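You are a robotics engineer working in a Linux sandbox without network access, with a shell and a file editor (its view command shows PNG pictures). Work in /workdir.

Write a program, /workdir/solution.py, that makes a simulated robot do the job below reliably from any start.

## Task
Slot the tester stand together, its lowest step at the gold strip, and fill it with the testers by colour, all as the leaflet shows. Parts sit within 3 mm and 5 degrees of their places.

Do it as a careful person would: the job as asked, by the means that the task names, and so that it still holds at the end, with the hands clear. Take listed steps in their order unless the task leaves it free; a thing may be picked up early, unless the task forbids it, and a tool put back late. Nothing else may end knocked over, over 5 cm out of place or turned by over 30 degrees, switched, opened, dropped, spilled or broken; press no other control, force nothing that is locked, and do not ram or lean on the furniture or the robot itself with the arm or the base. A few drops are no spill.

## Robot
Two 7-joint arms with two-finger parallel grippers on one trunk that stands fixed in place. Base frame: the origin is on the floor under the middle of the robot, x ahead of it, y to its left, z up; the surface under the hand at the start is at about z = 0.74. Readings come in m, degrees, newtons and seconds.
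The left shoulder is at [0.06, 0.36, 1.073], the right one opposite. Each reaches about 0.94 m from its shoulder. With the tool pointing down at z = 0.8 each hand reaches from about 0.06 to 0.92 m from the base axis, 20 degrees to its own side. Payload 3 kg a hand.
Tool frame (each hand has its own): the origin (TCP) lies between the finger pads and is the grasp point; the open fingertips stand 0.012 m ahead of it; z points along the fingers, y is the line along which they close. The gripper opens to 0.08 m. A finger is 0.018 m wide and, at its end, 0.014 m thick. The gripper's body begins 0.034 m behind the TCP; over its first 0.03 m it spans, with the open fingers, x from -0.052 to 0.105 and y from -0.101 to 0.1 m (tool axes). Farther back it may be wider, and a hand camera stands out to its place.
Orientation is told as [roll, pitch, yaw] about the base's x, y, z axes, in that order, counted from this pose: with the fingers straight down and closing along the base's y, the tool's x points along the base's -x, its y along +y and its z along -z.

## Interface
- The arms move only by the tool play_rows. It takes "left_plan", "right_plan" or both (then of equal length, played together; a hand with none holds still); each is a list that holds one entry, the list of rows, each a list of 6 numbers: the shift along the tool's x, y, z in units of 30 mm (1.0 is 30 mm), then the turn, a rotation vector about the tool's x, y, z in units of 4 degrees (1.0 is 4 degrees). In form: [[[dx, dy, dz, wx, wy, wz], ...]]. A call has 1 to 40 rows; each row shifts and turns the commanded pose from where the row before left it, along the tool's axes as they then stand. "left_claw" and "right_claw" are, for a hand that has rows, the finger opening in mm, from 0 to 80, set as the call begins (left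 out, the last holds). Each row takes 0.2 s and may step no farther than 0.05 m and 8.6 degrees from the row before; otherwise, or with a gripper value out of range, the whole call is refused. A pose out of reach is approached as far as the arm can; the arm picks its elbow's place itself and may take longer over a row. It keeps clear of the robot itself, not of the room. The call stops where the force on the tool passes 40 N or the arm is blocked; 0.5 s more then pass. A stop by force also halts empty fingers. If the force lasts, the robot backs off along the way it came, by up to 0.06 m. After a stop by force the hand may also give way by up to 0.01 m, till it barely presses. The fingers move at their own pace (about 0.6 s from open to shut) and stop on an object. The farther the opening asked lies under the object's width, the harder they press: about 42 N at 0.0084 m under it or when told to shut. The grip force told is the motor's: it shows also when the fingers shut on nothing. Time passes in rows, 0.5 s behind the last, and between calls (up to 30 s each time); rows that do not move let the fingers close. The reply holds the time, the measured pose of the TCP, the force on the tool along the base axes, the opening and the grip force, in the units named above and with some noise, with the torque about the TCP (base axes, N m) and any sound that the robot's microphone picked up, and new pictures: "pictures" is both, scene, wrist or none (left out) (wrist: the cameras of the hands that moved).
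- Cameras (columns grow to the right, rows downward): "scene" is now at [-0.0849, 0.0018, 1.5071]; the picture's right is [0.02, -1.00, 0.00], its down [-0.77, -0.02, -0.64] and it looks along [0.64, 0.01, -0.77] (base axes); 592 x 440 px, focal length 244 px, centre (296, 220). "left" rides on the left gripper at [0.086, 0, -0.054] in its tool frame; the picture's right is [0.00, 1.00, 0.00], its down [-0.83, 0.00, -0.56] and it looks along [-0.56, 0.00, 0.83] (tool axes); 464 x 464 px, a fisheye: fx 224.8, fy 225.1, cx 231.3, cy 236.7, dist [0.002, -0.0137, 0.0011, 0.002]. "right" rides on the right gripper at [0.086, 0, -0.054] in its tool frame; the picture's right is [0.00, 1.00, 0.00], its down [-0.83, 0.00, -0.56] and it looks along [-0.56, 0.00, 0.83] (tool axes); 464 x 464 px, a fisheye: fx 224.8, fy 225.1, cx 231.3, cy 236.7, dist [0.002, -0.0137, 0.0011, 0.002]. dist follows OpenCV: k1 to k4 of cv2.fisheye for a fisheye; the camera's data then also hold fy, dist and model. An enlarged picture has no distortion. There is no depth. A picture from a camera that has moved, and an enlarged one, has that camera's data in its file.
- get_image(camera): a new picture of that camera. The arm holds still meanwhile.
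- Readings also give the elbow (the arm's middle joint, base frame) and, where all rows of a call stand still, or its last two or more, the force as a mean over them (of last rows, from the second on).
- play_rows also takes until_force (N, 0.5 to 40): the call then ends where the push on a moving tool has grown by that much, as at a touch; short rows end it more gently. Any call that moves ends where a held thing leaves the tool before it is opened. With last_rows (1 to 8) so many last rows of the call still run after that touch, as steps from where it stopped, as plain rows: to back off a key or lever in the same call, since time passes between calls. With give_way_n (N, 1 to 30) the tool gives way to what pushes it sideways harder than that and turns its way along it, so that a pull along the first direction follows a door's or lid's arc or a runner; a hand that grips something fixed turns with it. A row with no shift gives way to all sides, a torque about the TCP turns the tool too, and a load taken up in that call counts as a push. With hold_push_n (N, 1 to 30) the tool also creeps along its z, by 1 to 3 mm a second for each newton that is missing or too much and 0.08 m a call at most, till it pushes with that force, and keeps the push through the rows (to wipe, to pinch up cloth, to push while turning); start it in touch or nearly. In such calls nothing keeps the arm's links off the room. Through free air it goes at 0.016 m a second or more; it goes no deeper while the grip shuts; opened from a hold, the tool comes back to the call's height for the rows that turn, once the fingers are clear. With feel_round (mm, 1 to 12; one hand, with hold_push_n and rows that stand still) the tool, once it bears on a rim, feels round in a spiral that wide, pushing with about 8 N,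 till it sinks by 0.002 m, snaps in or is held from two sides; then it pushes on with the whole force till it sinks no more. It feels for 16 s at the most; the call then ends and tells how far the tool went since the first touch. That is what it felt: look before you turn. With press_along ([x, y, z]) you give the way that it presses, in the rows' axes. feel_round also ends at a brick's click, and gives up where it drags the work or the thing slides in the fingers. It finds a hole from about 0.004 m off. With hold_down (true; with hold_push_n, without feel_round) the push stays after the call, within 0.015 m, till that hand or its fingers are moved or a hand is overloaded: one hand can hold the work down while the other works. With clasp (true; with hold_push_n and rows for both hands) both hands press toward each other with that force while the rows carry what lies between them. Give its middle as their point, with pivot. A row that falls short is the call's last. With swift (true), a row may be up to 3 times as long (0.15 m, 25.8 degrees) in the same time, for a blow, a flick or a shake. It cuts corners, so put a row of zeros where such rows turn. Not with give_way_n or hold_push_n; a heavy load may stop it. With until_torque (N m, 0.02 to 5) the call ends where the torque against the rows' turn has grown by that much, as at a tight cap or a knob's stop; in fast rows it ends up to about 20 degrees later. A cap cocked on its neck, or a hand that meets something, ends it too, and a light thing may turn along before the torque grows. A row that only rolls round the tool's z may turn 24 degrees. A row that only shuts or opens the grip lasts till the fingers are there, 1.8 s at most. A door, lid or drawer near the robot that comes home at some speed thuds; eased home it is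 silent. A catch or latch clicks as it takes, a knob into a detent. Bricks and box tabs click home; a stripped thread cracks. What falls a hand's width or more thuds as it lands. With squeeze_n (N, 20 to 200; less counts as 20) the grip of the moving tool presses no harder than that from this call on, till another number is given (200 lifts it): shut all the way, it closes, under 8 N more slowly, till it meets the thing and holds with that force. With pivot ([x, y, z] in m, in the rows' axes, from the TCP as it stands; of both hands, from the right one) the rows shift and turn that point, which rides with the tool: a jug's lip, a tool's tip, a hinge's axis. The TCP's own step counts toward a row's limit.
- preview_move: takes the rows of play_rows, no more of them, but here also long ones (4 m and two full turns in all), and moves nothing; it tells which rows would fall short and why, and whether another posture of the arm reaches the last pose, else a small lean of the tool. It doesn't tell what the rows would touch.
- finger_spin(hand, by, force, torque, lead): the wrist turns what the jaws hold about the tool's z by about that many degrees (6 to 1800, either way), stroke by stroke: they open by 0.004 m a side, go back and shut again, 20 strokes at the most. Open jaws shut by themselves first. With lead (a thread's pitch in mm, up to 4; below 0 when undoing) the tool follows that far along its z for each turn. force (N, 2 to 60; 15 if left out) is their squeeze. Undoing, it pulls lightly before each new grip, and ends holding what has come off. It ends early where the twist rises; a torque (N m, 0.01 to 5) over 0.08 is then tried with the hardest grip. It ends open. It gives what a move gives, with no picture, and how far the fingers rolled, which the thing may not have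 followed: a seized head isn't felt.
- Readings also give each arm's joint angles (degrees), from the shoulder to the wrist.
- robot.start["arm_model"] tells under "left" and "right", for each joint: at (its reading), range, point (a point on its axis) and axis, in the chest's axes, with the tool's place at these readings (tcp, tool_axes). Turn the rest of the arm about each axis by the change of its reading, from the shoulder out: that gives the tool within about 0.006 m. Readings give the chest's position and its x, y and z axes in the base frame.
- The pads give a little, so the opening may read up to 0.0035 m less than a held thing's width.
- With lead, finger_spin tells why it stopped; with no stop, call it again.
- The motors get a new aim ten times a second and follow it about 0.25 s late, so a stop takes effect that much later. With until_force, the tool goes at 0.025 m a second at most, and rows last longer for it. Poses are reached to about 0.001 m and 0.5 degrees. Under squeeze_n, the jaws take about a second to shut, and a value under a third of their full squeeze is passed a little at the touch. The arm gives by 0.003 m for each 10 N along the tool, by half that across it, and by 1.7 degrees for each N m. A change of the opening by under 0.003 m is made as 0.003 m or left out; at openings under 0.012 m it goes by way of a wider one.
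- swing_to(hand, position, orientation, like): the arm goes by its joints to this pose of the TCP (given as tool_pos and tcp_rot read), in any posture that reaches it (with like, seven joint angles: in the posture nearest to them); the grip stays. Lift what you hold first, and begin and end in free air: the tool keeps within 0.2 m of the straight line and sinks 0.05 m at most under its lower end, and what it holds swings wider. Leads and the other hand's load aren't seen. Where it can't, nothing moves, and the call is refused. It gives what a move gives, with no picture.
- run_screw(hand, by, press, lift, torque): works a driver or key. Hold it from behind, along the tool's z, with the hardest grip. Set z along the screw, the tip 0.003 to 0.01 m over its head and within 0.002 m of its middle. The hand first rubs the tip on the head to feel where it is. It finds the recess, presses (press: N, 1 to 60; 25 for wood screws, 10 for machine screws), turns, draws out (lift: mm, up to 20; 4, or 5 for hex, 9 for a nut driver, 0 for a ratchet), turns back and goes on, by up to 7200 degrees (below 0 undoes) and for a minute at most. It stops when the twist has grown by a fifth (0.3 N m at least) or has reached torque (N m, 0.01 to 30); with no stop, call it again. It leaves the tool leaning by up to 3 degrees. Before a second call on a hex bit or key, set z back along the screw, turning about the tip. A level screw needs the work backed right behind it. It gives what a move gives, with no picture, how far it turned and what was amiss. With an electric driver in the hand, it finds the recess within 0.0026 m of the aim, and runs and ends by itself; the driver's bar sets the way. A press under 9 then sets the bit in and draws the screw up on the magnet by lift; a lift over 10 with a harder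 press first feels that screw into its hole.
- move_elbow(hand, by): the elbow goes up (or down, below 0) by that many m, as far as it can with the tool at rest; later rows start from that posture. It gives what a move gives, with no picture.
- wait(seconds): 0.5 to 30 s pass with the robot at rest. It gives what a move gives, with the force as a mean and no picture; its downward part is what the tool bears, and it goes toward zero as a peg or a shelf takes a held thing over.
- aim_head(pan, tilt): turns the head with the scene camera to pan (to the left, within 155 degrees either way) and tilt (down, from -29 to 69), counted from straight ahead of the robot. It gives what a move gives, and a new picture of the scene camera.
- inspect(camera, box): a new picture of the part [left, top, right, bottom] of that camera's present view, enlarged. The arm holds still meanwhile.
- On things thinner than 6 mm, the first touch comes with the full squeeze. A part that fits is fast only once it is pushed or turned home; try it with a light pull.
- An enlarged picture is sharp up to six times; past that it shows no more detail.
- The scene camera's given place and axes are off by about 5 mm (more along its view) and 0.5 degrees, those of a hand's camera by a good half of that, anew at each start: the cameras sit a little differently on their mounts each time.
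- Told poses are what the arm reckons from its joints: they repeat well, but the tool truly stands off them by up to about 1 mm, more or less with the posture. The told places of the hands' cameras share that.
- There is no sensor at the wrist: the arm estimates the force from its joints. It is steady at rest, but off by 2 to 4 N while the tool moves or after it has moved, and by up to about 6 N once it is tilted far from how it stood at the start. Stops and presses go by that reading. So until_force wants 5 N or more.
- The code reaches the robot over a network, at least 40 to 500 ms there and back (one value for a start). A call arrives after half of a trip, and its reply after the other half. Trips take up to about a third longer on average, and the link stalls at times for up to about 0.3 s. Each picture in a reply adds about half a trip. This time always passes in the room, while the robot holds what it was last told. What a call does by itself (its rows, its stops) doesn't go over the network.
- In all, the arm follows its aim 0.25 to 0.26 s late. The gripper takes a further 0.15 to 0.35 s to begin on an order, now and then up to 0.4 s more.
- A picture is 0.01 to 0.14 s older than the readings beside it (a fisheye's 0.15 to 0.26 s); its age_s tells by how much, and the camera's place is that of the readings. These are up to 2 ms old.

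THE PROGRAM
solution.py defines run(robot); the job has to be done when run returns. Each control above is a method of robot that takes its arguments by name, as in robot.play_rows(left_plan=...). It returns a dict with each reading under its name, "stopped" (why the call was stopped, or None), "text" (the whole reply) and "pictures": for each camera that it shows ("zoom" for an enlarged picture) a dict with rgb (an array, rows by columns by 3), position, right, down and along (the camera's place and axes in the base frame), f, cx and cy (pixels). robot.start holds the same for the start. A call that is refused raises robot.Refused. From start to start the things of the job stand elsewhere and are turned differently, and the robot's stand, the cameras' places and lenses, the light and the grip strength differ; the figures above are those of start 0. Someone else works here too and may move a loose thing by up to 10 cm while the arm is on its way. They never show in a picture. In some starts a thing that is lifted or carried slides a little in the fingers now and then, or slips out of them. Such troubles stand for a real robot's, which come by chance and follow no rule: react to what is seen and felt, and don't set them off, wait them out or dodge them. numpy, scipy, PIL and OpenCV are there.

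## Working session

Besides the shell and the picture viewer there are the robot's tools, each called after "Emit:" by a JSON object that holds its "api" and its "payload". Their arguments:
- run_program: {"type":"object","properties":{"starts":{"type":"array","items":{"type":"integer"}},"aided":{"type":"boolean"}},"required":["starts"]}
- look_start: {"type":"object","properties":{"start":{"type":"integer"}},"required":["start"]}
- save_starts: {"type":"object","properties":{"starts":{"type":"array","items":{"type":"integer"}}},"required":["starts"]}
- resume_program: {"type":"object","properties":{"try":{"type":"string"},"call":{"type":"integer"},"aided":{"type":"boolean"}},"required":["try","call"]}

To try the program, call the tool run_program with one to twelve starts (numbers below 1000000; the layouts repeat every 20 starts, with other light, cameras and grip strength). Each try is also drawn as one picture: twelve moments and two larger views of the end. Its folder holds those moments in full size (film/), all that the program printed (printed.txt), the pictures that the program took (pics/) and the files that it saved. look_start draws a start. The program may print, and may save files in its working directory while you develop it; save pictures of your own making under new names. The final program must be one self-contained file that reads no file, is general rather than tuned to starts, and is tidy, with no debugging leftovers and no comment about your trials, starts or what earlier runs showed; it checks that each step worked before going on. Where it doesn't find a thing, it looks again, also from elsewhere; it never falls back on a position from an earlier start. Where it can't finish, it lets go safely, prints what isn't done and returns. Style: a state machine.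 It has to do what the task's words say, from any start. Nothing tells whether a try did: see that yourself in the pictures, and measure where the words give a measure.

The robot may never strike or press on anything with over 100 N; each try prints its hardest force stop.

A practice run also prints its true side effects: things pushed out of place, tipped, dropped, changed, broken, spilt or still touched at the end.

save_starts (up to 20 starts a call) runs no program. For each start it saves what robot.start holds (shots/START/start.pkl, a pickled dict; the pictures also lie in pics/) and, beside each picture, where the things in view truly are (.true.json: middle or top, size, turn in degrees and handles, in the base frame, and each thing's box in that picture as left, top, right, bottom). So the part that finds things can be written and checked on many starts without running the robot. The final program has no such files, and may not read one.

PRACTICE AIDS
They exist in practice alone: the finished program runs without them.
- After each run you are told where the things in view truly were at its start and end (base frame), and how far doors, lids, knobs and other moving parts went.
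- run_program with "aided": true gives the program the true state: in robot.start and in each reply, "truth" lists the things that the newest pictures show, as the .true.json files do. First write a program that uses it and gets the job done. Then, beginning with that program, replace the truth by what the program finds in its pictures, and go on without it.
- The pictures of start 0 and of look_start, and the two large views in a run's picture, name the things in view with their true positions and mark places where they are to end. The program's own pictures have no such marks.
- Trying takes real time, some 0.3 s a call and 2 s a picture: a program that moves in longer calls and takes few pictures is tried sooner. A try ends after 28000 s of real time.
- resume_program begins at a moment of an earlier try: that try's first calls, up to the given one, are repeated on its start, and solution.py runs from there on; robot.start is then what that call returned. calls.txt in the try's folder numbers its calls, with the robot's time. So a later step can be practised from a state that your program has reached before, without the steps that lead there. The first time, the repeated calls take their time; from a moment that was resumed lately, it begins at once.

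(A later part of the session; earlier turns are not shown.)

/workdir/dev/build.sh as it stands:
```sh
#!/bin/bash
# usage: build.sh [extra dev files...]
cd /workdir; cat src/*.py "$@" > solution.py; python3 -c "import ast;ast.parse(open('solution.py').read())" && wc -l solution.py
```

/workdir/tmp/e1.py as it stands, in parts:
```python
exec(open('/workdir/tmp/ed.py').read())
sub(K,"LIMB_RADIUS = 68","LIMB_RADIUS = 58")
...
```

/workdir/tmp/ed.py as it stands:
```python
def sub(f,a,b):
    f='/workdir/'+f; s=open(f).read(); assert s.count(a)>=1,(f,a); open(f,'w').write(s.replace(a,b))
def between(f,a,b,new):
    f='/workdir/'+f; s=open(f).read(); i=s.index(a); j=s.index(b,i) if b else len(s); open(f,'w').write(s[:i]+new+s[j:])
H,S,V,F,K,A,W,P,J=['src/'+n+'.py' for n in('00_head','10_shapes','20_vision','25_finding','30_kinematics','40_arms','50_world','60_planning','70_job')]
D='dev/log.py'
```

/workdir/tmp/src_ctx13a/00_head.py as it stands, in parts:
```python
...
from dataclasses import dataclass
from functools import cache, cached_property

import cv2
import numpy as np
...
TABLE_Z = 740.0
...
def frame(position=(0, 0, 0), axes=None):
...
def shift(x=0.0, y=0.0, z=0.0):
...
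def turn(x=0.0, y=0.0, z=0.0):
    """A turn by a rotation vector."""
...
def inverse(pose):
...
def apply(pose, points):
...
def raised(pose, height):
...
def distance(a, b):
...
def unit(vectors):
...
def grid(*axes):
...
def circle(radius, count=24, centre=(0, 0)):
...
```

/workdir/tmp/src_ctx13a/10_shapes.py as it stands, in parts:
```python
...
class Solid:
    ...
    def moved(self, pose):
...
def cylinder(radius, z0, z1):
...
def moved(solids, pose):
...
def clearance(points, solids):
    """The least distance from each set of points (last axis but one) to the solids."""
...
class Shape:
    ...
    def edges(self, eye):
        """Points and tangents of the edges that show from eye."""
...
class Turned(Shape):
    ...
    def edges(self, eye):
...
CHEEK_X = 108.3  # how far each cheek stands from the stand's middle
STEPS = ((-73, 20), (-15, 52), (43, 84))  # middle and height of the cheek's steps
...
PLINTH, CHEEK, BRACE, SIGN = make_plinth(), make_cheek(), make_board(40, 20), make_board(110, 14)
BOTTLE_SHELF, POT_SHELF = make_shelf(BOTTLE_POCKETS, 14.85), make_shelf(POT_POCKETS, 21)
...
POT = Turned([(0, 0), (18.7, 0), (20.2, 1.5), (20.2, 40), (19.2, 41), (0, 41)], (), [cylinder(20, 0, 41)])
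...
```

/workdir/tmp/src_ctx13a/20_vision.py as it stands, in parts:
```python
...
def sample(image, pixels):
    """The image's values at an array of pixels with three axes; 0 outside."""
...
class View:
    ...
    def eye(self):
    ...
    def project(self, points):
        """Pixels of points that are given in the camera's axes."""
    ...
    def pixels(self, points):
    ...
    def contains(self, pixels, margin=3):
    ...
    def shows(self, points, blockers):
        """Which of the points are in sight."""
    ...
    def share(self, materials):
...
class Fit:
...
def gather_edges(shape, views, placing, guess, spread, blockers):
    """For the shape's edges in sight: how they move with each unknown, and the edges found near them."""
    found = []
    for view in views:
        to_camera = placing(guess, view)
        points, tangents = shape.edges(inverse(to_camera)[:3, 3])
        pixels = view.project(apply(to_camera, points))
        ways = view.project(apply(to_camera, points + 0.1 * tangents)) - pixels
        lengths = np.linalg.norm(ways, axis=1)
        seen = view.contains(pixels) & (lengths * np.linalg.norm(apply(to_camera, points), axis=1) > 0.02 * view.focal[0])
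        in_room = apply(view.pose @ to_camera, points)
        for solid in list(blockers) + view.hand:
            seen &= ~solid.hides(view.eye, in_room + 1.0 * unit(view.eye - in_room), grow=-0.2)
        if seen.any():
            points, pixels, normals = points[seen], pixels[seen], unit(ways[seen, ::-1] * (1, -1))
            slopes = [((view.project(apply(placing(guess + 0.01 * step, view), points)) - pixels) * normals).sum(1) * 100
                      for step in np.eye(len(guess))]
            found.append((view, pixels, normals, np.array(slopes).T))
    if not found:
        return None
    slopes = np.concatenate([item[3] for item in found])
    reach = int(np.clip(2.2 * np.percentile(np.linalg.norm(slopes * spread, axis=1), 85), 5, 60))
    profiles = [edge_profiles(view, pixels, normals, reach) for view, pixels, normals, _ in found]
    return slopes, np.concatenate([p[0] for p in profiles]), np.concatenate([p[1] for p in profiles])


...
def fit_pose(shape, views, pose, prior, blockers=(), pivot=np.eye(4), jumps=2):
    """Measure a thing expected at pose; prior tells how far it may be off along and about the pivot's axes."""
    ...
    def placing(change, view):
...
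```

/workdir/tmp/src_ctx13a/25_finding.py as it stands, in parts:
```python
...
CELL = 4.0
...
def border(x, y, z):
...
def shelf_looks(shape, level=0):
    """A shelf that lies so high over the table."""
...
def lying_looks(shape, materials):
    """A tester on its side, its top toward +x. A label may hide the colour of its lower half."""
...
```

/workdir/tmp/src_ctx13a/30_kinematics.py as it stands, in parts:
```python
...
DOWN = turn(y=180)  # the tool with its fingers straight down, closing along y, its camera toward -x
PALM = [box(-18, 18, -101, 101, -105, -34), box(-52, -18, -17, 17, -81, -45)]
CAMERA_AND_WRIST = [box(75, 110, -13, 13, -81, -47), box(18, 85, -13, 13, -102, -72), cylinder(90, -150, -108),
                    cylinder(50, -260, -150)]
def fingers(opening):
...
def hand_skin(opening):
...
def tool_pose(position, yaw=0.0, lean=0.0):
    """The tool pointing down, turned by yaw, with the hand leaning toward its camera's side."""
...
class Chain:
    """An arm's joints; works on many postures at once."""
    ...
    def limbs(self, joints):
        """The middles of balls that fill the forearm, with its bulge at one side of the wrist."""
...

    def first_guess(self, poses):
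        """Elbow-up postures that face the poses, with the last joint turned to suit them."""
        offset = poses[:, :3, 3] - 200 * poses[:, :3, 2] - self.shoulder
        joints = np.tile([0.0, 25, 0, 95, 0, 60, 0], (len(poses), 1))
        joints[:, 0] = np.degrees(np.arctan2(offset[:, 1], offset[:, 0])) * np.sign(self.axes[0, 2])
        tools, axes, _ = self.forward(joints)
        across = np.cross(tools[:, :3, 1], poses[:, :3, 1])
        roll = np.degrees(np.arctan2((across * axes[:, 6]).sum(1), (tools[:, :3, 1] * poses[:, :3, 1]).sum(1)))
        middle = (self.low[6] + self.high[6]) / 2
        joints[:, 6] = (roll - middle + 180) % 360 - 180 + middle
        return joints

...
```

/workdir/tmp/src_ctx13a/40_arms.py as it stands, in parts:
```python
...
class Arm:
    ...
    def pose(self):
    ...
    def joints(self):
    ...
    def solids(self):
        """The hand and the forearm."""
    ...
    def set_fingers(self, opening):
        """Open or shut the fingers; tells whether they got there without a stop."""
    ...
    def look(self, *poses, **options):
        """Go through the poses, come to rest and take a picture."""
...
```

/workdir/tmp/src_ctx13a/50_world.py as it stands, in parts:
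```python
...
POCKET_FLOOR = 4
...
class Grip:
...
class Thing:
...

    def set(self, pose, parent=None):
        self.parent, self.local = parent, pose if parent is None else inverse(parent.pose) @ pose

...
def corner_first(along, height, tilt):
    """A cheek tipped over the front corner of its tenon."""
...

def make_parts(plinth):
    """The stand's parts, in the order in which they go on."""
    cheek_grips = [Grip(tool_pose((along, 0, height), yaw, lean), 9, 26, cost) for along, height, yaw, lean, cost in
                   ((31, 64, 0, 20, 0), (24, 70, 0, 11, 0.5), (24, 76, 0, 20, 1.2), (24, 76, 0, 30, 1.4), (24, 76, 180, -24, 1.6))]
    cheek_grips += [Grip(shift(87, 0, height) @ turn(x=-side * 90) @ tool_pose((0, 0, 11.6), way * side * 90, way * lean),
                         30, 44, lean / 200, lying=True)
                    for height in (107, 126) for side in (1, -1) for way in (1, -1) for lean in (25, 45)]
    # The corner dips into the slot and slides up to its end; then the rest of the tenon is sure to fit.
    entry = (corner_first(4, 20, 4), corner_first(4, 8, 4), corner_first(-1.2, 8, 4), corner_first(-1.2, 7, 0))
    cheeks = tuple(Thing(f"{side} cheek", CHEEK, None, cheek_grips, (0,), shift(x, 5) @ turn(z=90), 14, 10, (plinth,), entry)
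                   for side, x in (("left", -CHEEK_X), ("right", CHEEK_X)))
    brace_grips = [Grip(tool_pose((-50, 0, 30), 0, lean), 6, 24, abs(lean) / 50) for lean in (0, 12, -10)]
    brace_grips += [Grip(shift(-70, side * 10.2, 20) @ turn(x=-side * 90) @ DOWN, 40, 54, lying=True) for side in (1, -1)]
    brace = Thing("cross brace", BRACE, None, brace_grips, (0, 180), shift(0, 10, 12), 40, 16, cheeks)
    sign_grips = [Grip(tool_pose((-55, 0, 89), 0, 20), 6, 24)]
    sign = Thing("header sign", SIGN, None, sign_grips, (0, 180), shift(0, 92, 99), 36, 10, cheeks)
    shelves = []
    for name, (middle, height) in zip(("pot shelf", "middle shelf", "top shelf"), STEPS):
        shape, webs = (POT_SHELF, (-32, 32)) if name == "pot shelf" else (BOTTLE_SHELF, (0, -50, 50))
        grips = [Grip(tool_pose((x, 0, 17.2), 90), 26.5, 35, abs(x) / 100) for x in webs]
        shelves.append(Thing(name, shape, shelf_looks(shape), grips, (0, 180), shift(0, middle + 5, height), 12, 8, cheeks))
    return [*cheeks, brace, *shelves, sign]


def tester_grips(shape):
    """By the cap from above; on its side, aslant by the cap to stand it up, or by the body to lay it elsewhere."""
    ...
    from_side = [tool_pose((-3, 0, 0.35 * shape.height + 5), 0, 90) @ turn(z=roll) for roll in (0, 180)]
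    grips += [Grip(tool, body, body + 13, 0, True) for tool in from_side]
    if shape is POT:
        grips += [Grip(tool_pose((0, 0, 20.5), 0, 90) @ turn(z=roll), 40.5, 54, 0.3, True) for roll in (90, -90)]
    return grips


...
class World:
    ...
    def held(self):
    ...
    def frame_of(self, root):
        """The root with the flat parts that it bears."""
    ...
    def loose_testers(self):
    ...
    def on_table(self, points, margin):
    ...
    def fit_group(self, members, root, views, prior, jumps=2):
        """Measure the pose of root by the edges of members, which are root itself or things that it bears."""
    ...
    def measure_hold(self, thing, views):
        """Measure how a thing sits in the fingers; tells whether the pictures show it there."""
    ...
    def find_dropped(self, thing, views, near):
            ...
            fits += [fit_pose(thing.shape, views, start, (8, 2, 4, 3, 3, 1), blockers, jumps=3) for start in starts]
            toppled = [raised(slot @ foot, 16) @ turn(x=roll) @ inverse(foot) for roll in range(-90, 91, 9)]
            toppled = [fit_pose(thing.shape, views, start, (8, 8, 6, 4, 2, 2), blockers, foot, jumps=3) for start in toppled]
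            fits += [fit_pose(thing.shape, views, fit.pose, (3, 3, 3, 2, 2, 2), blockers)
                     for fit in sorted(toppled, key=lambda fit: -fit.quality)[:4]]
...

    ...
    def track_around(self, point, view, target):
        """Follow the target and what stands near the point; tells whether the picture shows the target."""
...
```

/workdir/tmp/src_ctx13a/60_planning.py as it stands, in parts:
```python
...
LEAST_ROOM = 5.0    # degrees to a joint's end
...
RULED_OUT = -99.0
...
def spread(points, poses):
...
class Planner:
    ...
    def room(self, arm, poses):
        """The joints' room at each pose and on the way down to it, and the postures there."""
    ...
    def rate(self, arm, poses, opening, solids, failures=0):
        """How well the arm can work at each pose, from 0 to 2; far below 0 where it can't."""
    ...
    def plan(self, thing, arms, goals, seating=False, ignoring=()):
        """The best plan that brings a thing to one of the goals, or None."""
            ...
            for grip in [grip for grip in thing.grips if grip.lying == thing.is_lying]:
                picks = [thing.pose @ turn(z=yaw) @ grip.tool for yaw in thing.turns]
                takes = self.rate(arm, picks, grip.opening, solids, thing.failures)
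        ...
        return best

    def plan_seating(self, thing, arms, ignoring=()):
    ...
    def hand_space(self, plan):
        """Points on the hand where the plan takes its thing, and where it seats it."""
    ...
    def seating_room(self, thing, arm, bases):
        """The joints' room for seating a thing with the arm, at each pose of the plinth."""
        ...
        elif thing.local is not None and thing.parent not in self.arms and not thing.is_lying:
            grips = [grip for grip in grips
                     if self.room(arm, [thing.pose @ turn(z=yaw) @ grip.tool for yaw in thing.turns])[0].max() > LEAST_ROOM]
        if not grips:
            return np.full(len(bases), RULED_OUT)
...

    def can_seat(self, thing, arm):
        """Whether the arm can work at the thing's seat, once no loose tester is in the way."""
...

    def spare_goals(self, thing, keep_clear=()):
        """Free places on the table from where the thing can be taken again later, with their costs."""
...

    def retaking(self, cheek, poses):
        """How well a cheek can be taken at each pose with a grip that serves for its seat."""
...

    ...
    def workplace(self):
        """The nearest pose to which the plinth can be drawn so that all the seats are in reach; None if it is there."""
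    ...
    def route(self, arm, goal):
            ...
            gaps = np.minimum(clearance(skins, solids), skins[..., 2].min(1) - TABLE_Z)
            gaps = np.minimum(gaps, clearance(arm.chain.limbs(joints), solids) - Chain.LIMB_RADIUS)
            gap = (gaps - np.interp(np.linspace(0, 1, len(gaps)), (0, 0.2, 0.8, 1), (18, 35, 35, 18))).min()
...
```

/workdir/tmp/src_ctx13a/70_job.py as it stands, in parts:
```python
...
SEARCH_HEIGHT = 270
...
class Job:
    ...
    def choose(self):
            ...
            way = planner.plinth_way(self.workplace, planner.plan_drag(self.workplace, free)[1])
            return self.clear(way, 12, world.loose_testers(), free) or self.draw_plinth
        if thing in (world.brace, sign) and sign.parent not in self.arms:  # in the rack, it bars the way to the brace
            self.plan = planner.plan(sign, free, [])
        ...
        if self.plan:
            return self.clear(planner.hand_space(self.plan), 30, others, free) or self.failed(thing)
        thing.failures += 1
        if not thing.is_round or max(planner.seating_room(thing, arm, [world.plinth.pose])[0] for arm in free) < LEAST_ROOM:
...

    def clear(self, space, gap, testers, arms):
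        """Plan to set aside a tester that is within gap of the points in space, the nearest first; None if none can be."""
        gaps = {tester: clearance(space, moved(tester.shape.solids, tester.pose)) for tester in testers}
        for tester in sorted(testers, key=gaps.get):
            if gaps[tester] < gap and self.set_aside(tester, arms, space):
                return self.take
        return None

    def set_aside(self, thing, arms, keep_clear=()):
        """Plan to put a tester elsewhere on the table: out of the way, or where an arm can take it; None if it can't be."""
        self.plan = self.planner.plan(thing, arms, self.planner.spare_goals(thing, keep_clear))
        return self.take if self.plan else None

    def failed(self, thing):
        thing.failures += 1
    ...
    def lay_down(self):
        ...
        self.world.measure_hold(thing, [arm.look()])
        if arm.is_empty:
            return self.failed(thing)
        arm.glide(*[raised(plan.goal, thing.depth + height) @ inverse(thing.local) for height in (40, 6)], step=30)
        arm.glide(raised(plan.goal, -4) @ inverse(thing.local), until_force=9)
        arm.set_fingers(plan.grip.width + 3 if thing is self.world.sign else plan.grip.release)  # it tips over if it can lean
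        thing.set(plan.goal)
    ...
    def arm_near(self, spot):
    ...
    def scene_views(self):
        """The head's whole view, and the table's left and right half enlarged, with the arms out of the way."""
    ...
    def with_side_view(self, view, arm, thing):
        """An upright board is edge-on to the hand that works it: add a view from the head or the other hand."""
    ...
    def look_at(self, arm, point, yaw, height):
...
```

```bash
cd /workdir && awk 'length>120{print FILENAME":"FNR":"length": "$0}' src/*.py | sed 's/^src\///' | cut -c1-190
```

```text
10_shapes.py:146:132:             samples += [(*(corner + side * (k + 0.5) / count), way * limb, *unit(side), 0) for k in range(count) for way in (-1, 1)]
10_shapes.py:150:136:             samples += [(*corner, way * (first + (last - first) * (k + 0.5) / count), 0, 0, 1) for k in range(count) for way in (-1, 1)]
10_shapes.py:169:122:     return [(right, foot), (right, top - ease), (right - ease, top), (left + ease, top), (left, top - ease), (left, foot)]
10_shapes.py:224:127: SPRAY = Turned(BOTTLE + [(9.5, 69.2), (9.6, 87), (8.6, 88), (0, 88)], (58, 69.2), [cylinder(14, 0, 55), cylinder(9.5, 55, 88)])
20_vision.py:104:125:             off_rest = ((saturation - s) / (0.05 + 0.1 * s)) ** 2 + ((brightness - np.float32(np.log(v + 0.04))) / 0.24) ** 2
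20_vision.py:131:124:     gx, gy = (sum(sample(part, line + along * tangents[:, None]) for along in (-1.5, 0, 1.5)) / 3 for part in view.gradient)
20_vision.py:132:123:     across, along = (np.linalg.norm(gx * way[:, :1, None] + gy * way[:, 1:, None], axis=-1) for way in (normals, tangents))
20_vision.py:148:122:         seen = view.contains(pixels) & (lengths * np.linalg.norm(apply(to_camera, points), axis=1) > 0.02 * view.focal[0])
20_vision.py:154:121:             slopes = [((view.project(apply(placing(guess + 0.01 * step, view), points)) - pixels) * normals).sum(1) * 100
20_vision.py:232:125:     seen = [apply(inverse(shot[0].pose) @ fit_pose(PLINTH, shot, plinth, (10, 10, 5, 0.4, 0.4, 1.5), blockers, jumps=3).pose,
20_vision.py:235:129:     fine, quality, count = fit_edges(PLINTH, views, lambda change, view: placing(rough + change, view), prior, blockers, jumps=0)
25_finding.py:34:121:         inside = cv2.fillConvexPoly(np.zeros_like(scores[0]), ((area - area.min(0))[:, ::-1] / CELL).astype(np.int32), 1)
25_finding.py:47:126:             shares = np.concatenate([sample(view.share(materials), view.pixels(points)[None])[0][view.shows(points, blockers)]
25_finding.py:60:122:                 fit = fit_pose(self.shape, views, spot @ self.rest, (5, 5, 0, 0, 0, 2.5 * (len(self.yaws) > 1)), blockers,
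25_finding.py:79:127:     patches = [("wood yellow", weight, points + (0, 0, level)) for weight, points in ((1, rails), (-0.7, border(134, 36, 12)))]
25_finding.py:98:127:     around = np.r_[grid([-half, 0, half], [-radius - 14, radius + 14], [radius]), grid([-half - 14, half + 14], [0], [radius])]
25_finding.py:132:128:     ("white grey", 0.6, apply(LEAFLET_FACE, np.r_[grid([0], range(-200, 201, 25), [8]), grid([0], [-205, 205], [30, 60, 90])])),
30_kinematics.py:19:128:     return np.concatenate([solid.skin(7) for solid in fingers(opening)] + [solid.skin(12) for solid in PALM + CAMERA_AND_WRIST])
30_kinematics.py:39:123:         self.upper_arm = cylinder(165, -90, 340).moved(frame(self.shoulder))  # the room that the robot keeps free round it
30_kinematics.py:73:129:         """Postures for the poses, upright or near the guess, and the room left to the joints' ends (below 0 if out of reach)."""
50_world.py:104:131:                    ((31, 64, 0, 20, 0), (24, 70, 0, 11, 0.5), (24, 76, 0, 20, 1.2), (24, 76, 0, 30, 1.4), (24, 76, 180, -24, 1.6))]
50_world.py:105:122:     cheek_grips += [Grip(shift(87, 0, height) @ turn(x=-side * 90) @ tool_pose((0, 0, 11.6), way * side * 90, way * lean),
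50_world.py:110:125:     cheeks = tuple(Thing(f"{side} cheek", CHEEK, None, cheek_grips, (0,), shift(x, 5) @ turn(z=90), 14, 10, (plinth,), entry)
50_world.py:113:122:     brace_grips += [Grip(shift(-70, side * 10.2, 20) @ turn(x=-side * 90) @ DOWN, 40, 54, lying=True) for side in (1, -1)]
50_world.py:121:124:         shelves.append(Thing(name, shape, shelf_looks(shape), grips, (0, 180), shift(0, middle + 5, height), 12, 8, cheeks))
50_world.py:130:124:     grips += [Grip(tool_pose((-3, 0, height + 3 * (shape is POT)), 0, lean), width, width + 13, 0, True) for lean in slants]
50_world.py:146:130:                                  tuple(range(0, 360, 15)), shelf.seat @ shift(x, 0, POCKET_FLOOR), 12 - POCKET_FLOOR, 0, (shelf,),
50_world.py:220:127:         return self.fit_group(self.frame_of(thing), thing, views, (within, within, 0, 0, 0, 1 + within / 5), 2 + (within > 10))
50_world.py:242:121:             fit = fit_pose(thing.shape, views, raised(start, -drop), (slide, 1, slide, 0.5, twist, 0.5), blockers, pivot)
50_world.py:253:128:             thing.set(fit_pose(thing.shape, views[:1], arm.pose @ square, across, blockers, inverse(square), jumps=1).pose, arm)
50_world.py:264:124:             others += [fit_pose(thing.shape, views, raised(seat, half) @ turn(*lean), (2, 2, 2, 5, 5, 0), blockers, jumps=3)
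50_world.py:319:125:             toppled = [fit_pose(thing.shape, views, start, (8, 8, 6, 4, 2, 2), blockers, foot, jumps=3) for start in toppled]
50_world.py:355:122:         """Look all round its last place for the plinth or the rack, with what it bears; here is its fit at that place."""
50_world.py:358:132:         for start in [shift(*offset) @ former for offset in np.r_[circle(40, 6), circle(80, 12)]] + [pose for _, pose in by_colour]:
60_planning.py:53:128:             gaps = np.minimum(clearance(skins, solids), clearance(arm.chain.limbs(joints[reached]), solids) - Chain.LIMB_RADIUS)
60_planning.py:116:124:                      if self.room(arm, [thing.pose @ turn(z=yaw) @ grip.tool for yaw in thing.turns])[0].max() > LEAST_ROOM]
60_planning.py:126:134:         return self.rate(arm, poses, grips[0].release, world.solids([thing, *world.loose_testers(), *world.held()])).max() > RULED_OUT
60_planning.py:138:128:         takers = [thing.parent] if thing is world.sign else [arm for arm in self.arms if self.can_seat(thing, arm)] or self.arms
60_planning.py:144:130:         best = [i for i in np.argsort(costs) if gaps[i] > 22 and world.on_table(skins[i, ::4], 20 if thing.is_round else 70)][:40]
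60_planning.py:156:129:             goals = [(goal, cost - ease) for (goal, cost), ease in zip(goals, self.retaking(thing, [goal for goal, _ in goals]))]
60_planning.py:203:126:             merits = np.array([sum(self.rate(arm, base @ hooks, 80, solids) for base in (plinth.pose, goal)) for arm in arms])
60_planning.py:220:122:         skin = np.concatenate([hand_skin(round(arm.gap))[::3]] + [apply(thing.local, thing.shape.skin) for thing in held])
70_job.py:52:134:         self.scene_correction, _ = fit_camera([scene], world.plinth.pose, (5, 5, 7, 0.5, 0.5, 0.5), 0.3, world.solids([world.plinth]))
70_job.py:92:124:         if not thing.is_round or max(planner.seating_room(thing, arm, [world.plinth.pose])[0] for arm in free) < LEAST_ROOM:
70_job.py:96:126:         return self.set_aside(thing, free) or reach and self.clear(planner.hand_space(reach), 30, others, free) or self.choose
70_job.py:115:123:         """Plan to set aside a tester that is within gap of the points in space, the nearest first; None if none can be."""
70_job.py:123:124:         """Plan to put a tester elsewhere on the table: out of the way, or where an arm can take it; None if it can't be."""
70_job.py:161:125:         if world.track_around(self.workplace[:3, 3], view, plinth) and distance(raised(plinth.pose @ hook, 110), hover) < 10:
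70_job.py:262:121:         """Look the filled stand over with all three cameras, and go closer to a tester that doesn't show in its seat."""
70_job.py:289:126:         arm.set_fingers(plan.grip.width + 3 if thing is self.world.sign else plan.grip.release)  # it tips over if it can lean
70_job.py:391:127:         if arm.is_empty or not (thing.is_round or self.world.measure_hold(thing, self.with_side_view(arm.look(), arm, thing))):
70_job.py:405:125:         halves = [np.array([(200, y, TABLE_Z) for y in ys] + [(950, y, 900) for y in ys]) for ys in ((-20, 580), (-580, 20))]
70_job.py:433:123:             views = self.scene_views()[1:] if spot is None else [self.look_at(self.arm_near(spot), spot, 0, SEARCH_HEIGHT)]
```

```bash
cd /workdir && cp -r src tmp/src_ctx13b && cat > tmp/e2.py <<'EOF'
exec(open('/workdir/tmp/ed.py').read())
sub(S,"""            samples += [(*(corner + side * (k + 0.5) / count), way * limb, *unit(side), 0) for k in range(count) for way in (-1, 1)]
""","""            samples += [(*(corner + side * (k + 0.5) / count), way * limb, *unit(side), 0)
                        for k in range(count) for way in (-1, 1)]
""")
sub(S,"""            samples += [(*corner, way * (first + (last - first) * (k + 0.5) / count), 0, 0, 1) for k in range(count) for way in (-1, 1)]
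""","""            samples += [(*corner, way * (first + (last - first) * (k + 0.5) / count), 0, 0, 1)
                        for k in range(count) for way in (-1, 1)]
""")
sub(S,"""    return [(right, foot), (right, top - ease), (right - ease, top), (left + ease, top), (left, top - ease), (left, foot)]
""","""    return [(right, foot), (right, top - ease), (right - ease, top),
            (left + ease, top), (left, top - ease), (left, foot)]
""")
sub(S,"""(58, 69.2), [cylinder(14, 0, 55), cylinder(9.5, 55, 88)])""","""(58, 69.2),
               [cylinder(14, 0, 55), cylinder(9.5, 55, 88)])""")
sub(V,"""            off_rest = ((saturation - s) / (0.05 + 0.1 * s)) ** 2 + ((brightness - np.float32(np.log(v + 0.04))) / 0.24) ** 2
            likely[name] = (1 + (off_hue + off_rest) / 8) ** -5
""","""            off_saturation = ((saturation - s) / (0.05 + 0.1 * s)) ** 2
            off_brightness = ((brightness - np.float32(np.log(v + 0.04))) / 0.24) ** 2
            likely[name] = (1 + (off_hue + off_saturation + off_brightness) / 8) ** -5
""")
sub(V,"""    gx, gy = (sum(sample(part, line + along * tangents[:, None]) for along in (-1.5, 0, 1.5)) / 3 for part in view.gradient)
    across, along = (np.linalg.norm(gx * way[:, :1, None] + gy * way[:, 1:, None], axis=-1) for way in (normals, tangents))
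""","""    gx, gy = (sum(sample(part, line + along * tangents[:, None]) for along in (-1.5, 0, 1.5)) / 3
              for part in view.gradient)
    across, along = (np.linalg.norm(gx * way[:, :1, None] + gy * way[:, 1:, None], axis=-1)
                     for way in (normals, tangents))
""")
sub(V,"""        lengths = np.linalg.norm(ways, axis=1)
        seen = view.contains(pixels) & (lengths * np.linalg.norm(apply(to_camera, points), axis=1) > 0.02 * view.focal[0])
""","""        lengths = np.linalg.norm(ways, axis=1) * np.linalg.norm(apply(to_camera, points), axis=1)
        seen = view.contains(pixels) & (lengths > 0.02 * view.focal[0])  # an edge seen end-on tells nothing
""")
sub(V,"""            slopes = [((view.project(apply(placing(guess + 0.01 * step, view), points)) - pixels) * normals).sum(1) * 100
                      for step in np.eye(len(guess))]
""","""            nudged = [view.project(apply(placing(guess + 0.01 * step, view), points)) for step in np.eye(len(guess))]
            slopes = [((there - pixels) * normals).sum(1) * 100 for there in nudged]
""")
sub(V,"""    seen = [apply(inverse(shot[0].pose) @ fit_pose(PLINTH, shot, plinth, (10, 10, 5, 0.4, 0.4, 1.5), blockers, jumps=3).pose,
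                  corners) for shot in shots]
""","""    fits = [fit_pose(PLINTH, shot, plinth, (10, 10, 5, 0.4, 0.4, 1.5), blockers, jumps=3) for shot in shots]
    seen = [apply(inverse(shot[0].pose) @ fit.pose, corners) for shot, fit in zip(shots, fits)]
""")
sub(V,"""placing(rough + change, view), prior, blockers, jumps=0)""","""placing(rough + change, view),
                                     prior, blockers, jumps=0)""")
sub(F,"""        inside = cv2.fillConvexPoly(np.zeros_like(scores[0]), ((area - area.min(0))[:, ::-1] / CELL).astype(np.int32), 1)
""","""        outline = ((area - area.min(0))[:, ::-1] / CELL).astype(np.int32)
        inside = cv2.fillConvexPoly(np.zeros_like(scores[0]), outline, 1)
""")
sub(F,"""            shares = np.concatenate([sample(view.share(materials), view.pixels(points)[None])[0][view.shows(points, blockers)]
                                     for view in views])
""","""            shares = [sample(view.share(materials), view.pixels(points)[None])[0] for view in views]
            shares = np.concatenate([share[view.shows(points, blockers)] for share, view in zip(shares, views)])
""")
sub(F,"""                fit = fit_pose(self.shape, views, spot @ self.rest, (5, 5, 0, 0, 0, 2.5 * (len(self.yaws) > 1)), blockers,
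                               pivot=inverse(self.rest))
""","""                prior = (5, 5, 0, 0, 0, 2.5 * (len(self.yaws) > 1))
                fit = fit_pose(self.shape, views, spot @ self.rest, prior, blockers, pivot=inverse(self.rest))
""")
sub(F,"""    patches = [("wood yellow", weight, points + (0, 0, level)) for weight, points in ((1, rails), (-0.7, border(134, 36, 12)))]
""","""    patches = [("wood yellow", 1, rails + (0, 0, level)), ("wood yellow", -0.7, border(134, 36, 12 + level))]
""")
sub(F,"""[radius]), grid([-half - 14, half + 14], [0], [radius])]""","""[radius]),
                   grid([-half - 14, half + 14], [0], [radius])]""")
sub(F,"""np.r_[grid([0], range(-200, 201, 25), [8]), grid([0], [-205, 205], [30, 60, 90])])),""","""np.r_[grid([0], range(-200, 201, 25), [8]),
                                                  grid([0], [-205, 205], [30, 60, 90])])),""")
sub(K,"""    return np.concatenate([solid.skin(7) for solid in fingers(opening)] + [solid.skin(12) for solid in PALM + CAMERA_AND_WRIST])
""","""    return np.concatenate([solid.skin(7) for solid in fingers(opening)]
                          + [solid.skin(12) for solid in PALM + CAMERA_AND_WRIST])
""")
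sub(K,"# the room that the robot keeps free round it","# with the room kept free round it")
sub(K,"""Postures for the poses, upright or near the guess, and the room left to the joints' ends (below 0 if out of reach).""",
 """Postures for the poses, upright or near the guess, and the room to the joints' ends; < 0 if out of reach.""")
between(W,"def make_parts(plinth):","def tester_grips",'''def cheek_grips():
    """By its faces from above; on its side, aslant by the edges of its post."""
    grips = [Grip(tool_pose((along, 0, height), yaw, lean), 9, 26, cost) for along, height, yaw, lean, cost in (
        (31, 64, 0, 20, 0), (24, 70, 0, 11, 0.5), (24, 76, 0, 20, 1.2), (24, 76, 0, 30, 1.4), (24, 76, 180, -24, 1.6))]
    for height, side, way, lean in product((107, 126), (1, -1), (1, -1), (25, 45)):
        tool = shift(87, 0, height) @ turn(x=-side * 90) @ tool_pose((0, 0, 11.6), way * side * 90, way * lean)
        grips.append(Grip(tool, 30, 44, lean / 200, lying=True))
    return grips


def brace_grips():
    """By its faces from above; on its side, by its edges."""
    grips = [Grip(tool_pose((-50, 0, 30), 0, lean), 6, 24, abs(lean) / 50) for lean in (0, 12, -10)]
    by_edges = [shift(-70, side * 10.2, 20) @ turn(x=-side * 90) @ DOWN for side in (1, -1)]
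    return grips + [Grip(tool, 40, 54, lying=True) for tool in by_edges]


def make_parts(plinth):
    """The stand's parts, in the order in which they go on."""
    # The corner dips into the slot and slides up to its end; then the rest of the tenon is sure to fit.
    entry = (corner_first(4, 20, 4), corner_first(4, 8, 4), corner_first(-1.2, 8, 4), corner_first(-1.2, 7, 0))
    cheeks = tuple(Thing(f"{side} cheek", CHEEK, grips=cheek_grips(), seat=shift(x, 5) @ turn(z=90),
                         depth=14, bite=10, supports=(plinth,), entry=entry)
                   for side, x in (("left", -CHEEK_X), ("right", CHEEK_X)))
    brace = Thing("cross brace", BRACE, grips=brace_grips(), turns=(0, 180), seat=shift(0, 10, 12),
                  depth=40, bite=16, supports=cheeks)
    sign = Thing("header sign", SIGN, grips=[Grip(tool_pose((-55, 0, 89), 0, 20), 6, 24)], turns=(0, 180),
                 seat=shift(0, 92, 99), depth=36, bite=10, supports=cheeks)
    shelves = []
    for name, (middle, height) in zip(("pot shelf", "middle shelf", "top shelf"), STEPS):
        shape, webs = (POT_SHELF, (-32, 32)) if name == "pot shelf" else (BOTTLE_SHELF, (0, -50, 50))
        grips = [Grip(tool_pose((x, 0, 17.2), 90), 26.5, 35, abs(x) / 100) for x in webs]
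        shelves.append(Thing(name, shape, shelf_looks(shape), grips, turns=(0, 180), seat=shift(0, middle + 5, height),
                             depth=12, bite=8, supports=cheeks))
    return [*cheeks, brace, *shelves, sign]


''')
sub(H,"from functools import cache, cached_property\n","from functools import cache, cached_property\nfrom itertools import product\n")
sub(W,"""    grips += [Grip(tool_pose((-3, 0, height + 3 * (shape is POT)), 0, lean), width, width + 13, 0, True) for lean in slants]
    body = 2 * shape.radius - 0.5
""","""    cap, body = (-3, 0, height + 3 * (shape is POT)), 2 * shape.radius - 0.5
    grips += [Grip(tool_pose(cap, 0, lean), width, width + 13, lying=True) for lean in slants]
""")
sub(W,"Grip(tool, body, body + 13, 0, True)","Grip(tool, body, body + 13, lying=True)")
sub(W,"40.5, 54, 0.3, True)","40.5, 54, 0.3, lying=True)")
sub(W,"""                                 tuple(range(0, 360, 15)), shelf.seat @ shift(x, 0, POCKET_FLOOR), 12 - POCKET_FLOOR, 0, (shelf,),
                                 fallen=lying_looks(shape, materials)))""","""                                 turns=tuple(range(0, 360, 15)), seat=shelf.seat @ shift(x, 0, POCKET_FLOOR),
                                 depth=12 - POCKET_FLOOR, supports=(shelf,), fallen=lying_looks(shape, materials)))""")
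sub(W,"""        return self.fit_group(self.frame_of(thing), thing, views, (within, within, 0, 0, 0, 1 + within / 5), 2 + (within > 10))
""","""        prior = (within, within, 0, 0, 0, 1 + within / 5)
        return self.fit_group(self.frame_of(thing), thing, views, prior, jumps=2 + (within > 10))
""")
sub(W,"""            fit = fit_pose(thing.shape, views, raised(start, -drop), (slide, 1, slide, 0.5, twist, 0.5), blockers, pivot)
""","""            prior = (slide, 1, slide, 0.5, twist, 0.5)
            fit = fit_pose(thing.shape, views, raised(start, -drop), prior, blockers, pivot)
""")
sub(W,"""            thing.set(fit_pose(thing.shape, views[:1], arm.pose @ square, across, blockers, inverse(square), jumps=1).pose, arm)
""","""            fit = fit_pose(thing.shape, views[:1], arm.pose @ square, across, blockers, inverse(square), jumps=1)
            thing.set(fit.pose, arm)
""")
sub(W,"""            others += [fit_pose(thing.shape, views, raised(seat, half) @ turn(*lean), (2, 2, 2, 5, 5, 0), blockers, jumps=3)
                       for lean in circle(20, 8)]
""","""            leaning = [raised(seat, half) @ turn(*lean) for lean in circle(20, 8)]
            others += [fit_pose(thing.shape, views, start, (2, 2, 2, 5, 5, 0), blockers, jumps=3) for start in leaning]
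""")
sub(W,"""            toppled = [raised(slot @ foot, 16) @ turn(x=roll) @ inverse(foot) for roll in range(-90, 91, 9)]
            toppled = [fit_pose(thing.shape, views, start, (8, 8, 6, 4, 2, 2), blockers, foot, jumps=3) for start in toppled]
""","""            starts = [raised(slot @ foot, 16) @ turn(x=roll) @ inverse(foot) for roll in range(-90, 91, 9)]
            toppled = [fit_pose(thing.shape, views, start, (8, 8, 6, 4, 2, 2), blockers, foot, jumps=3)
                       for start in starts]
""")
sub(W,"Look all round its last place for the plinth or the rack, with what it bears; here is its fit at that place.","Look for the plinth or the rack, with what it bears, all round its last place; here is its fit there.")
sub(W,"""        for start in [shift(*offset) @ former for offset in np.r_[circle(40, 6), circle(80, 12)]] + [pose for _, pose in by_colour]:
""","""        around = [shift(*offset) @ former for offset in np.r_[circle(40, 6), circle(80, 12)]]
        for start in around + [pose for _, pose in by_colour]:
""")
sub(P,"""            gaps = np.minimum(clearance(skins, solids), clearance(arm.chain.limbs(joints[reached]), solids) - Chain.LIMB_RADIUS)
""","""            gaps = np.minimum(clearance(skins, solids), arm.chain.limb_gaps(joints[reached], solids))
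""")
sub(P,"""clearance(arm.chain.limbs(joints), solids) - Chain.LIMB_RADIUS)""","""arm.chain.limb_gaps(joints, solids))""")
sub(K,"""    def first_guess(self""","""    def limb_gaps(self, joints, solids):
        return clearance(self.limbs(joints), solids) - self.LIMB_RADIUS

    def first_guess(self""")
sub(P,"""            grips = [grip for grip in grips
                     if self.room(arm, [thing.pose @ turn(z=yaw) @ grip.tool for yaw in thing.turns])[0].max() > LEAST_ROOM]
""","""            grips = [grip for grip in grips if self.room(arm, thing.picks(grip))[0].max() > LEAST_ROOM]
""")
sub(P,"picks = [thing.pose @ turn(z=yaw) @ grip.tool for yaw in thing.turns]","picks = thing.picks(grip)")
sub(W,"""    def set(self, pose, parent=None):""","""    def picks(self, grip):
        \"\"\"The tool's poses for a grip, one for each of the thing's turns.\"\"\"
        return [self.pose @ turn(z=yaw) @ grip.tool for yaw in self.turns]

    def set(self, pose, parent=None):""")
sub(P,"""        return self.rate(arm, poses, grips[0].release, world.solids([thing, *world.loose_testers(), *world.held()])).max() > RULED_OUT
""","""        solids = world.solids([thing, *world.loose_testers(), *world.held()])
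        return self.rate(arm, poses, grips[0].release, solids).max() > RULED_OUT
""")
between(P,"    def spare_goals(self","    def retaking(self",'''    def spare_spots(self, thing, keep_clear):
        """Free places on the table from where the thing can be taken again later, with their costs."""
        world = self.world
        spots = grid(np.arange(320, 720, 25), np.arange(-600, 601, 25), (0,) if thing.is_round else (0, 90))
        spots = [shift(x, y, TABLE_Z) @ turn(z=yaw) for x, y, yaw in spots]
        width = 2 if thing.is_round and thing.is_lying else 1
        skins = spread(thing.shape.skin[::6] * (width, width, 0) + (0, 0, 15), np.array(spots))
        gaps = clearance(skins, world.solids([thing]))
        if len(keep_clear):
            gaps = np.minimum(gaps, cKDTree(keep_clear[:, :2]).query(skins[..., :2])[0].min(1))
        takers = [thing.parent] if thing is world.sign else [arm for arm in self.arms if self.can_seat(thing, arm)]
        reach = [min(distance(spot, frame(arm.chain.shoulder)) for arm in takers or self.arms) for spot in spots]
        tried = [bad.goal for bad in thing.bad_plans if bad.goal is not None and not bad.seating]
        costs = np.maximum(np.array(reach) - 700, 0) / 50 - np.minimum(gaps, 70) / 40
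        costs += [np.interp(distance(spot, thing.pose), (0, 60, 800), (2, 0, 1)) for spot in spots]
        costs += [sum(2 * (distance(spot, goal) < 100) for goal in tried) for spot in spots]
        margin = 20 if thing.is_round else 70
        free = [i for i in np.argsort(costs) if gaps[i] > 22 and world.on_table(skins[i, ::4], margin)]
        return [(spots[i], costs[i]) for i in free[:40]]

    def rests(self, thing):
        """The ways in which a thing can rest on the table, with their costs."""
        yaws = (0, 90, 180, 270) if thing.is_round else (0, 180)
        rests = [(shift(z=-thing.shape.skin[:, 2].min()) @ turn(z=yaw), 0) for yaw in yaws]
        if thing is self.world.brace:  # held by its edges, it can only be laid flat
            rests += [(shift(z=3) @ turn(z=yaw) @ turn(x=roll) @ shift(z=-20), 3) for yaw in yaws for roll in (90, -90)]
        if thing.fallen:  # one that can't be stood up yet is laid with its top toward the robot
            rests += [(turn(z=yaw) @ thing.fallen.rest, 3) for yaw in (150, 180, 210)]
        if thing.parent in self.arms:  # as a last resort, it is set down as it hangs in the fingers
            hang = frame(axes=thing.pose[:3, :3])
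            rests += [(raised(hang, -apply(hang, thing.shape.skin)[:, 2].min()), 12)]
        return rests

    def spare_goals(self, thing, keep_clear=()):
        """The poses in which a thing may be set down on the table, with their costs."""
        goals = [(spot @ rest, spot_cost + rest_cost)
                 for (spot, spot_cost), (rest, rest_cost) in product(self.spare_spots(thing, keep_clear), self.rests(thing))]
        if thing.shape is CHEEK and goals:
            eases = self.retaking(thing, [goal for goal, _ in goals])
            goals = [(goal, cost - ease) for (goal, cost), ease in zip(goals, eases)]
        return goals

''')
sub(P,"""        goals = [(spot @ rest, spot_cost + rest_cost)
                 for (spot, spot_cost), (rest, rest_cost) in product(self.spare_spots(thing, keep_clear), self.rests(thing))]
""","""        spots, rests = self.spare_spots(thing, keep_clear), self.rests(thing)
        goals = [(spot @ rest, spot_cost + rest_cost) for spot, spot_cost in spots for rest, rest_cost in rests]
""")
sub(P,"""            merits = np.array([sum(self.rate(arm, base @ hooks, 80, solids) for base in (plinth.pose, goal)) for arm in arms])
""","""            merits = np.array([sum(self.rate(arm, base @ hooks, 80, solids) for base in (plinth.pose, goal))
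                               for arm in arms])
""")
sub(P,"""        skin = np.concatenate([hand_skin(round(arm.gap))[::3]] + [apply(thing.local, thing.shape.skin) for thing in held])
""","""        loads = [apply(thing.local, thing.shape.skin) for thing in held]
        skin = np.concatenate([hand_skin(round(arm.gap))[::3], *loads])
""")
sub(J,"""(5, 5, 7, 0.5, 0.5, 0.5), 0.3, world.solids([world.plinth]))""","""(5, 5, 7, 0.5, 0.5, 0.5), 0.3,
                                              world.solids([world.plinth]))""")
sub(J,"""        if not thing.is_round or max(planner.seating_room(thing, arm, [world.plinth.pose])[0] for arm in free) < LEAST_ROOM:
            self.workplace = planner.workplace()
            return self.choose
        reach = planner.plan(thing, free, [], ignoring=others)
        return self.set_aside(thing, free) or reach and self.clear(planner.hand_space(reach), 30, others, free) or self.choose
""","""        room = max(planner.seating_room(thing, arm, [world.plinth.pose])[0] for arm in free)
        if not thing.is_round or room < LEAST_ROOM:
            self.workplace = planner.workplace()
            return self.choose
        if self.set_aside(thing, free):
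            return self.take
        reach = planner.plan(thing, free, [], ignoring=others)
        return self.take if reach and self.clear(planner.hand_space(reach), 30, others, free) else self.choose
""")
sub(J,"""            return self.clear(way, 12, world.loose_testers(), free) or self.draw_plinth
""","""            return self.take if self.clear(way, 12, world.loose_testers(), free) else self.draw_plinth
""")
sub(J,"""            return self.clear(planner.hand_space(self.plan), 30, others, free) or self.failed(thing)
""","""            return self.take if self.clear(planner.hand_space(self.plan), 30, others, free) else self.failed(thing)
""")
between(J,"    def clear(self, space","    def failed(self",'''    def clear(self, space, gap, testers, arms):
        """Plan to set aside the nearest of the testers within gap of the points in space; tells whether one can be."""
        gaps = {tester: clearance(space, moved(tester.shape.solids, tester.pose)) for tester in testers}
        return any(gaps[tester] < gap and self.set_aside(tester, arms, space) for tester in sorted(gaps, key=gaps.get))

    def set_aside(self, thing, arms, keep_clear=()):
        """Plan to put a tester out of the way, or where an arm can take it; tells whether it can be done."""
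        self.plan = self.planner.plan(thing, arms, self.planner.spare_goals(thing, keep_clear))
        return self.plan is not None

''')
sub(J,"""        if world.track_around(self.workplace[:3, 3], view, plinth) and distance(raised(plinth.pose @ hook, 110), hover) < 10:
""","""        shown = world.track_around(self.workplace[:3, 3], view, plinth)
        if shown and distance(raised(plinth.pose @ hook, 110), hover) < 10:
""")
sub(J,"Look the filled stand over with all three cameras, and go closer to a tester that doesn't show in its seat.","Look the filled stand over with all cameras, and go closer to a tester that doesn't show in its seat.")
sub(J,"""        arm.set_fingers(plan.grip.width + 3 if thing is self.world.sign else plan.grip.release)  # it tips over if it can lean
""","""        # The sign tips over if it has room to lean.
        arm.set_fingers(plan.grip.width + 3 if thing is self.world.sign else plan.grip.release)
""")
sub(J,"""        if arm.is_empty or not (thing.is_round or self.world.measure_hold(thing, self.with_side_view(arm.look(), arm, thing))):
            return np.inf
""","""        if arm.is_empty:
            return np.inf
        if not thing.is_round and not self.world.measure_hold(thing, self.with_side_view(arm.look(), arm, thing)):
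            return np.inf
""")
sub(J,"""+ [(950, y, 900) for y in ys]) for ys in ((-20, 580), (-580, 20))]""","""+ [(950, y, 900) for y in ys])
                  for ys in ((-20, 580), (-580, 20))]""")
sub(J,"""            views = self.scene_views()[1:] if spot is None else [self.look_at(self.arm_near(spot), spot, 0, SEARCH_HEIGHT)]
""","""            views = [self.look_at(self.arm_near(spot), spot, 0, SEARCH_HEIGHT)] if spot else self.scene_views()[1:]
""")
EOF
python3 tmp/e2.py; awk 'length>120{print FILENAME":"FNR":"length": "$0}' src/*.py | cut -c1-190; dev/build.sh; sed -n 60,130p src/70_job.py
```

```text
2114 solution.py

    def choose(self):
        """Plan the next step."""
        world, planner = self.world, self.planner
        world.note_losses()
        self.plan, waiting = None, world.waiting()
        self.steps += 1
        if self.steps > MOST_STEPS or any(thing.failures >= MOST_FAILURES for thing in waiting):
            return self.finish
        if not waiting:
            return self.review
        thing, sign, free = waiting[0], world.sign, self.free_arms()
        for held in world.held():
            if held is thing or held is not sign:
                return self.choose_for_held(held, held is thing and self.workplace is None)
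        if world.sought():
            return self.search
        if self.workplace is not None:
            way = planner.plinth_way(self.workplace, planner.plan_drag(self.workplace, free)[1])
            return self.take if self.clear(way, 12, world.loose_testers(), free) else self.draw_plinth
        if thing in (world.brace, sign) and sign.parent not in self.arms:  # in the rack, it bars the way to the brace
            self.plan = planner.plan(sign, free, [])
            return self.take if self.plan else self.failed(thing)
        self.plan = planner.plan_seating(thing, free)
        if self.plan:
            return self.take
        others = [tester for tester in world.loose_testers() if tester is not thing]
        self.plan = planner.plan_seating(thing, self.arms, others)
        if self.plan and self.plan.arm not in free:
            return self.hand_over
        if self.plan:
            return self.take if self.clear(planner.hand_space(self.plan), 30, others, free) else self.failed(thing)
        thing.failures += 1
        room = max(planner.seating_room(thing, arm, [world.plinth.pose])[0] for arm in free)
        if not thing.is_round or room < LEAST_ROOM:
            self.workplace = planner.workplace()
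            return self.choose
        if self.set_aside(thing, free):
            return self.take
        reach = planner.plan(thing, free, [], ignoring=others)
        return self.take if reach and self.clear(planner.hand_space(reach), 30, others, free) else self.choose

    def choose_for_held(self, thing, seating):
        """Plan where a thing that is in the fingers goes."""
        planner = self.planner
        fit_to_seat = seating and (thing.is_round or not thing.grip.lying)
        self.plan = planner.plan_held(thing, planner.seat_goals(thing), True) if fit_to_seat else None
        if self.plan:
            return self.put
        thing.failures += seating
        if thing is self.world.sign or thing is self.world.brace and thing.grip.lying:
            in_other_hand = self.world.children(self.other(thing.parent))
            if not in_other_hand:
                return self.hand_over
            thing = in_other_hand[0]
        self.plan = planner.plan_held(thing, planner.spare_goals(thing), False)
        return self.lay_down if self.plan else self.finish

    def clear(self, space, gap, testers, arms):
        """Plan to set aside the nearest of the testers within gap of the points in space; tells whether one can be."""
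        gaps = {tester: clearance(space, moved(tester.shape.solids, tester.pose)) for tester in testers}
        return any(gaps[tester] < gap and self.set_aside(tester, arms, space) for tester in sorted(gaps, key=gaps.get))

    def set_aside(self, thing, arms, keep_clear=()):
        """Plan to put a tester out of the way, or where an arm can take it; tells whether it can be done."""
        self.plan = self.planner.plan(thing, arms, self.planner.spare_goals(thing, keep_clear))
        return self.plan is not None

    def failed(self, thing):
        thing.failures += 1
        if self.plan and self.plan.thing is thing:
```

```bash
cd /workdir && cat > tmp/e3.py <<'EOF'
exec(open('/workdir/tmp/ed.py').read())
sub(J,"""        self.plan = planner.plan_seating(thing, free)
        if self.plan:
            return self.take
        others =""","""        self.plan = planner.plan_seating(thing, free)
        return self.take if self.plan else self.choose_for_barred(thing, free)

    def choose_for_barred(self, thing, free):
        \"\"\"Plan what has to happen first, where none of the free arms can bring a thing to its seat.\"\"\"
        world, planner = self.world, self.planner
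        others =""")
EOF
python3 tmp/e3.py; dev/build.sh; cp tmp/t6_0.txt tmp/t6_0.old; cp tmp/t6_1.txt tmp/t6_1.old; (python3 tmp/t6.py 0 > tmp/t6_0.txt 2>&1 &  python3 tmp/t6.py 1 > tmp/t6_1.txt 2>&1; wait); diff tmp/t6_0.txt tmp/t6_0.old; diff tmp/t6_1.txt tmp/t6_1.old; cat tmp/fuzz.py | head -60; dev/build.sh dev/log.py
```

```text
2117 solution.py
exec(open('/workdir/tmp/lay.py').read().split("if __name__")[0])
import time
def make(seed):
    rg=np.random.default_rng(seed)
    while True:
        s=rg.choice(list(LAY)); J,P=job_of(*LAY[s]); W=J.world
        x0=W.table[:,0].min(); d=np.array([rg.choice([195,290,290,340,395,395])-x0,rg.uniform(-30,30)])
        M=shift(*d)
        W.table=np.float32(rectangle(x0+d[0],x0+d[0]+700,-680,680))
        for t in W.children(None): t.local=M@t.local
        ps=[t.local for t in W.testers]
        for t,k in zip(W.testers,rg.permutation(11)): t.local=shift(*rg.uniform(-10,10,2))@ps[k]
        W.plinth.local=shift(*W.plinth.pose[:3,3]+[*rg.uniform(-30,30,2),0])@turn(z=rg.choice([-90,-90,0,90,180])+rg.uniform(-15,15))
        W.rack.local=W.rack.local@shift(*rg.uniform(-25,25,2))@turn(z=rg.uniform(-10,10))
        if rg.random()<0.5:
            a,b=rg.choice(3,2,replace=False); W.shelves[a].local,W.shelves[b].local=W.shelves[b].local,W.shelves[a].local
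        ok=all(clearance(apply(t.pose,t.shape.skin),W.solids([t]+W.children(t)))>(20 if t.is_round else 12) for t in W.children(None) if t is not W.leaflet)
        if ok:
            for a in J.arms: set_arm(a,tool_pose((360,600*(1 if a is J.left else -1),1130),-72*(1 if a is J.left else -1),28),80)
            return J,P,s,x0+d[0]
def park(J,a,held): set_arm(a,tool_pose((360,600*(1 if a is J.left else -1),1130),-(42 if held else 72)*(1 if a is J.left else -1),28),6 if held else 30)
def dry(seed):
    J,P,s,x0=make(seed); W=J.world
    t0=time.time(); J.workplace=J.planner.workplace(); out=['%d L%d x0 %.0f plinth %s %.0f rack %s'%(seed,s,x0,W.plinth.pose[:2,3],yaw_of(W.plinth.pose),W.rack.pose[:2,3])]
    for k in range(130):
        st=J.choose(); n=st.__name__; p=J.plan
        if n in('take','put','lay_down'):
            if p.goal is None: park(J,p.arm,True); p.thing.parent=p.arm; p.thing.local=inverse(p.grip.tool); p.thing.grip=p.grip; out.append('hold'+p.arm.side[0])
            elif p.seating: p.thing.parent,p.thing.local=W.plinth,p.goal; gi=[i for i,g in enumerate(p.thing.grips) if g is p.grip][0]; out.append(p.thing.name[:3]+p.arm.side[0].upper()+(str(gi) if gi else ''))
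            else: p.thing.set(p.goal,W.rack if p.thing in W.racked else None); out.append('ASIDE(%s%s%s)'%(p.thing.name[:3],p.arm.side[0].upper(),p.goal[:2,3]))
        elif n=='hand_over':
            a=J.other(W.sign.parent); park(J,W.sign.parent,False); W.sign.parent=a; park(J,a,True); out.append('HO')
        elif n=='draw_plinth':
            d=J.planner.plan_drag(J.workplace,[a for a in J.arms if not W.children(a)]); W.plinth.failures+=1
            if d[0] and W.plinth.failures<=MOST_FAILURES: out.append('DRAG%s'%(J.workplace-W.plinth.pose)[:2,3]); W.plinth.set(J.workplace); J.workplace=J.planner.workplace()
            else: out.append('NODRAG'); J.workplace=None
        elif n=='choose': out.append('?')
        else: break
    left=[(t.name,t.pose[:2,3].round().tolist()) for t in W.unseated()]
    print('OK  ' if not left else 'FAIL',' '.join(out),left[:2] if left else '','%.0fs'%(time.time()-t0),flush=True)
    return J,P
if sys.argv[0].endswith('fuzz.py'):
  for s in map(int,sys.argv[1:]): dry(s)
2238 solution.py
```

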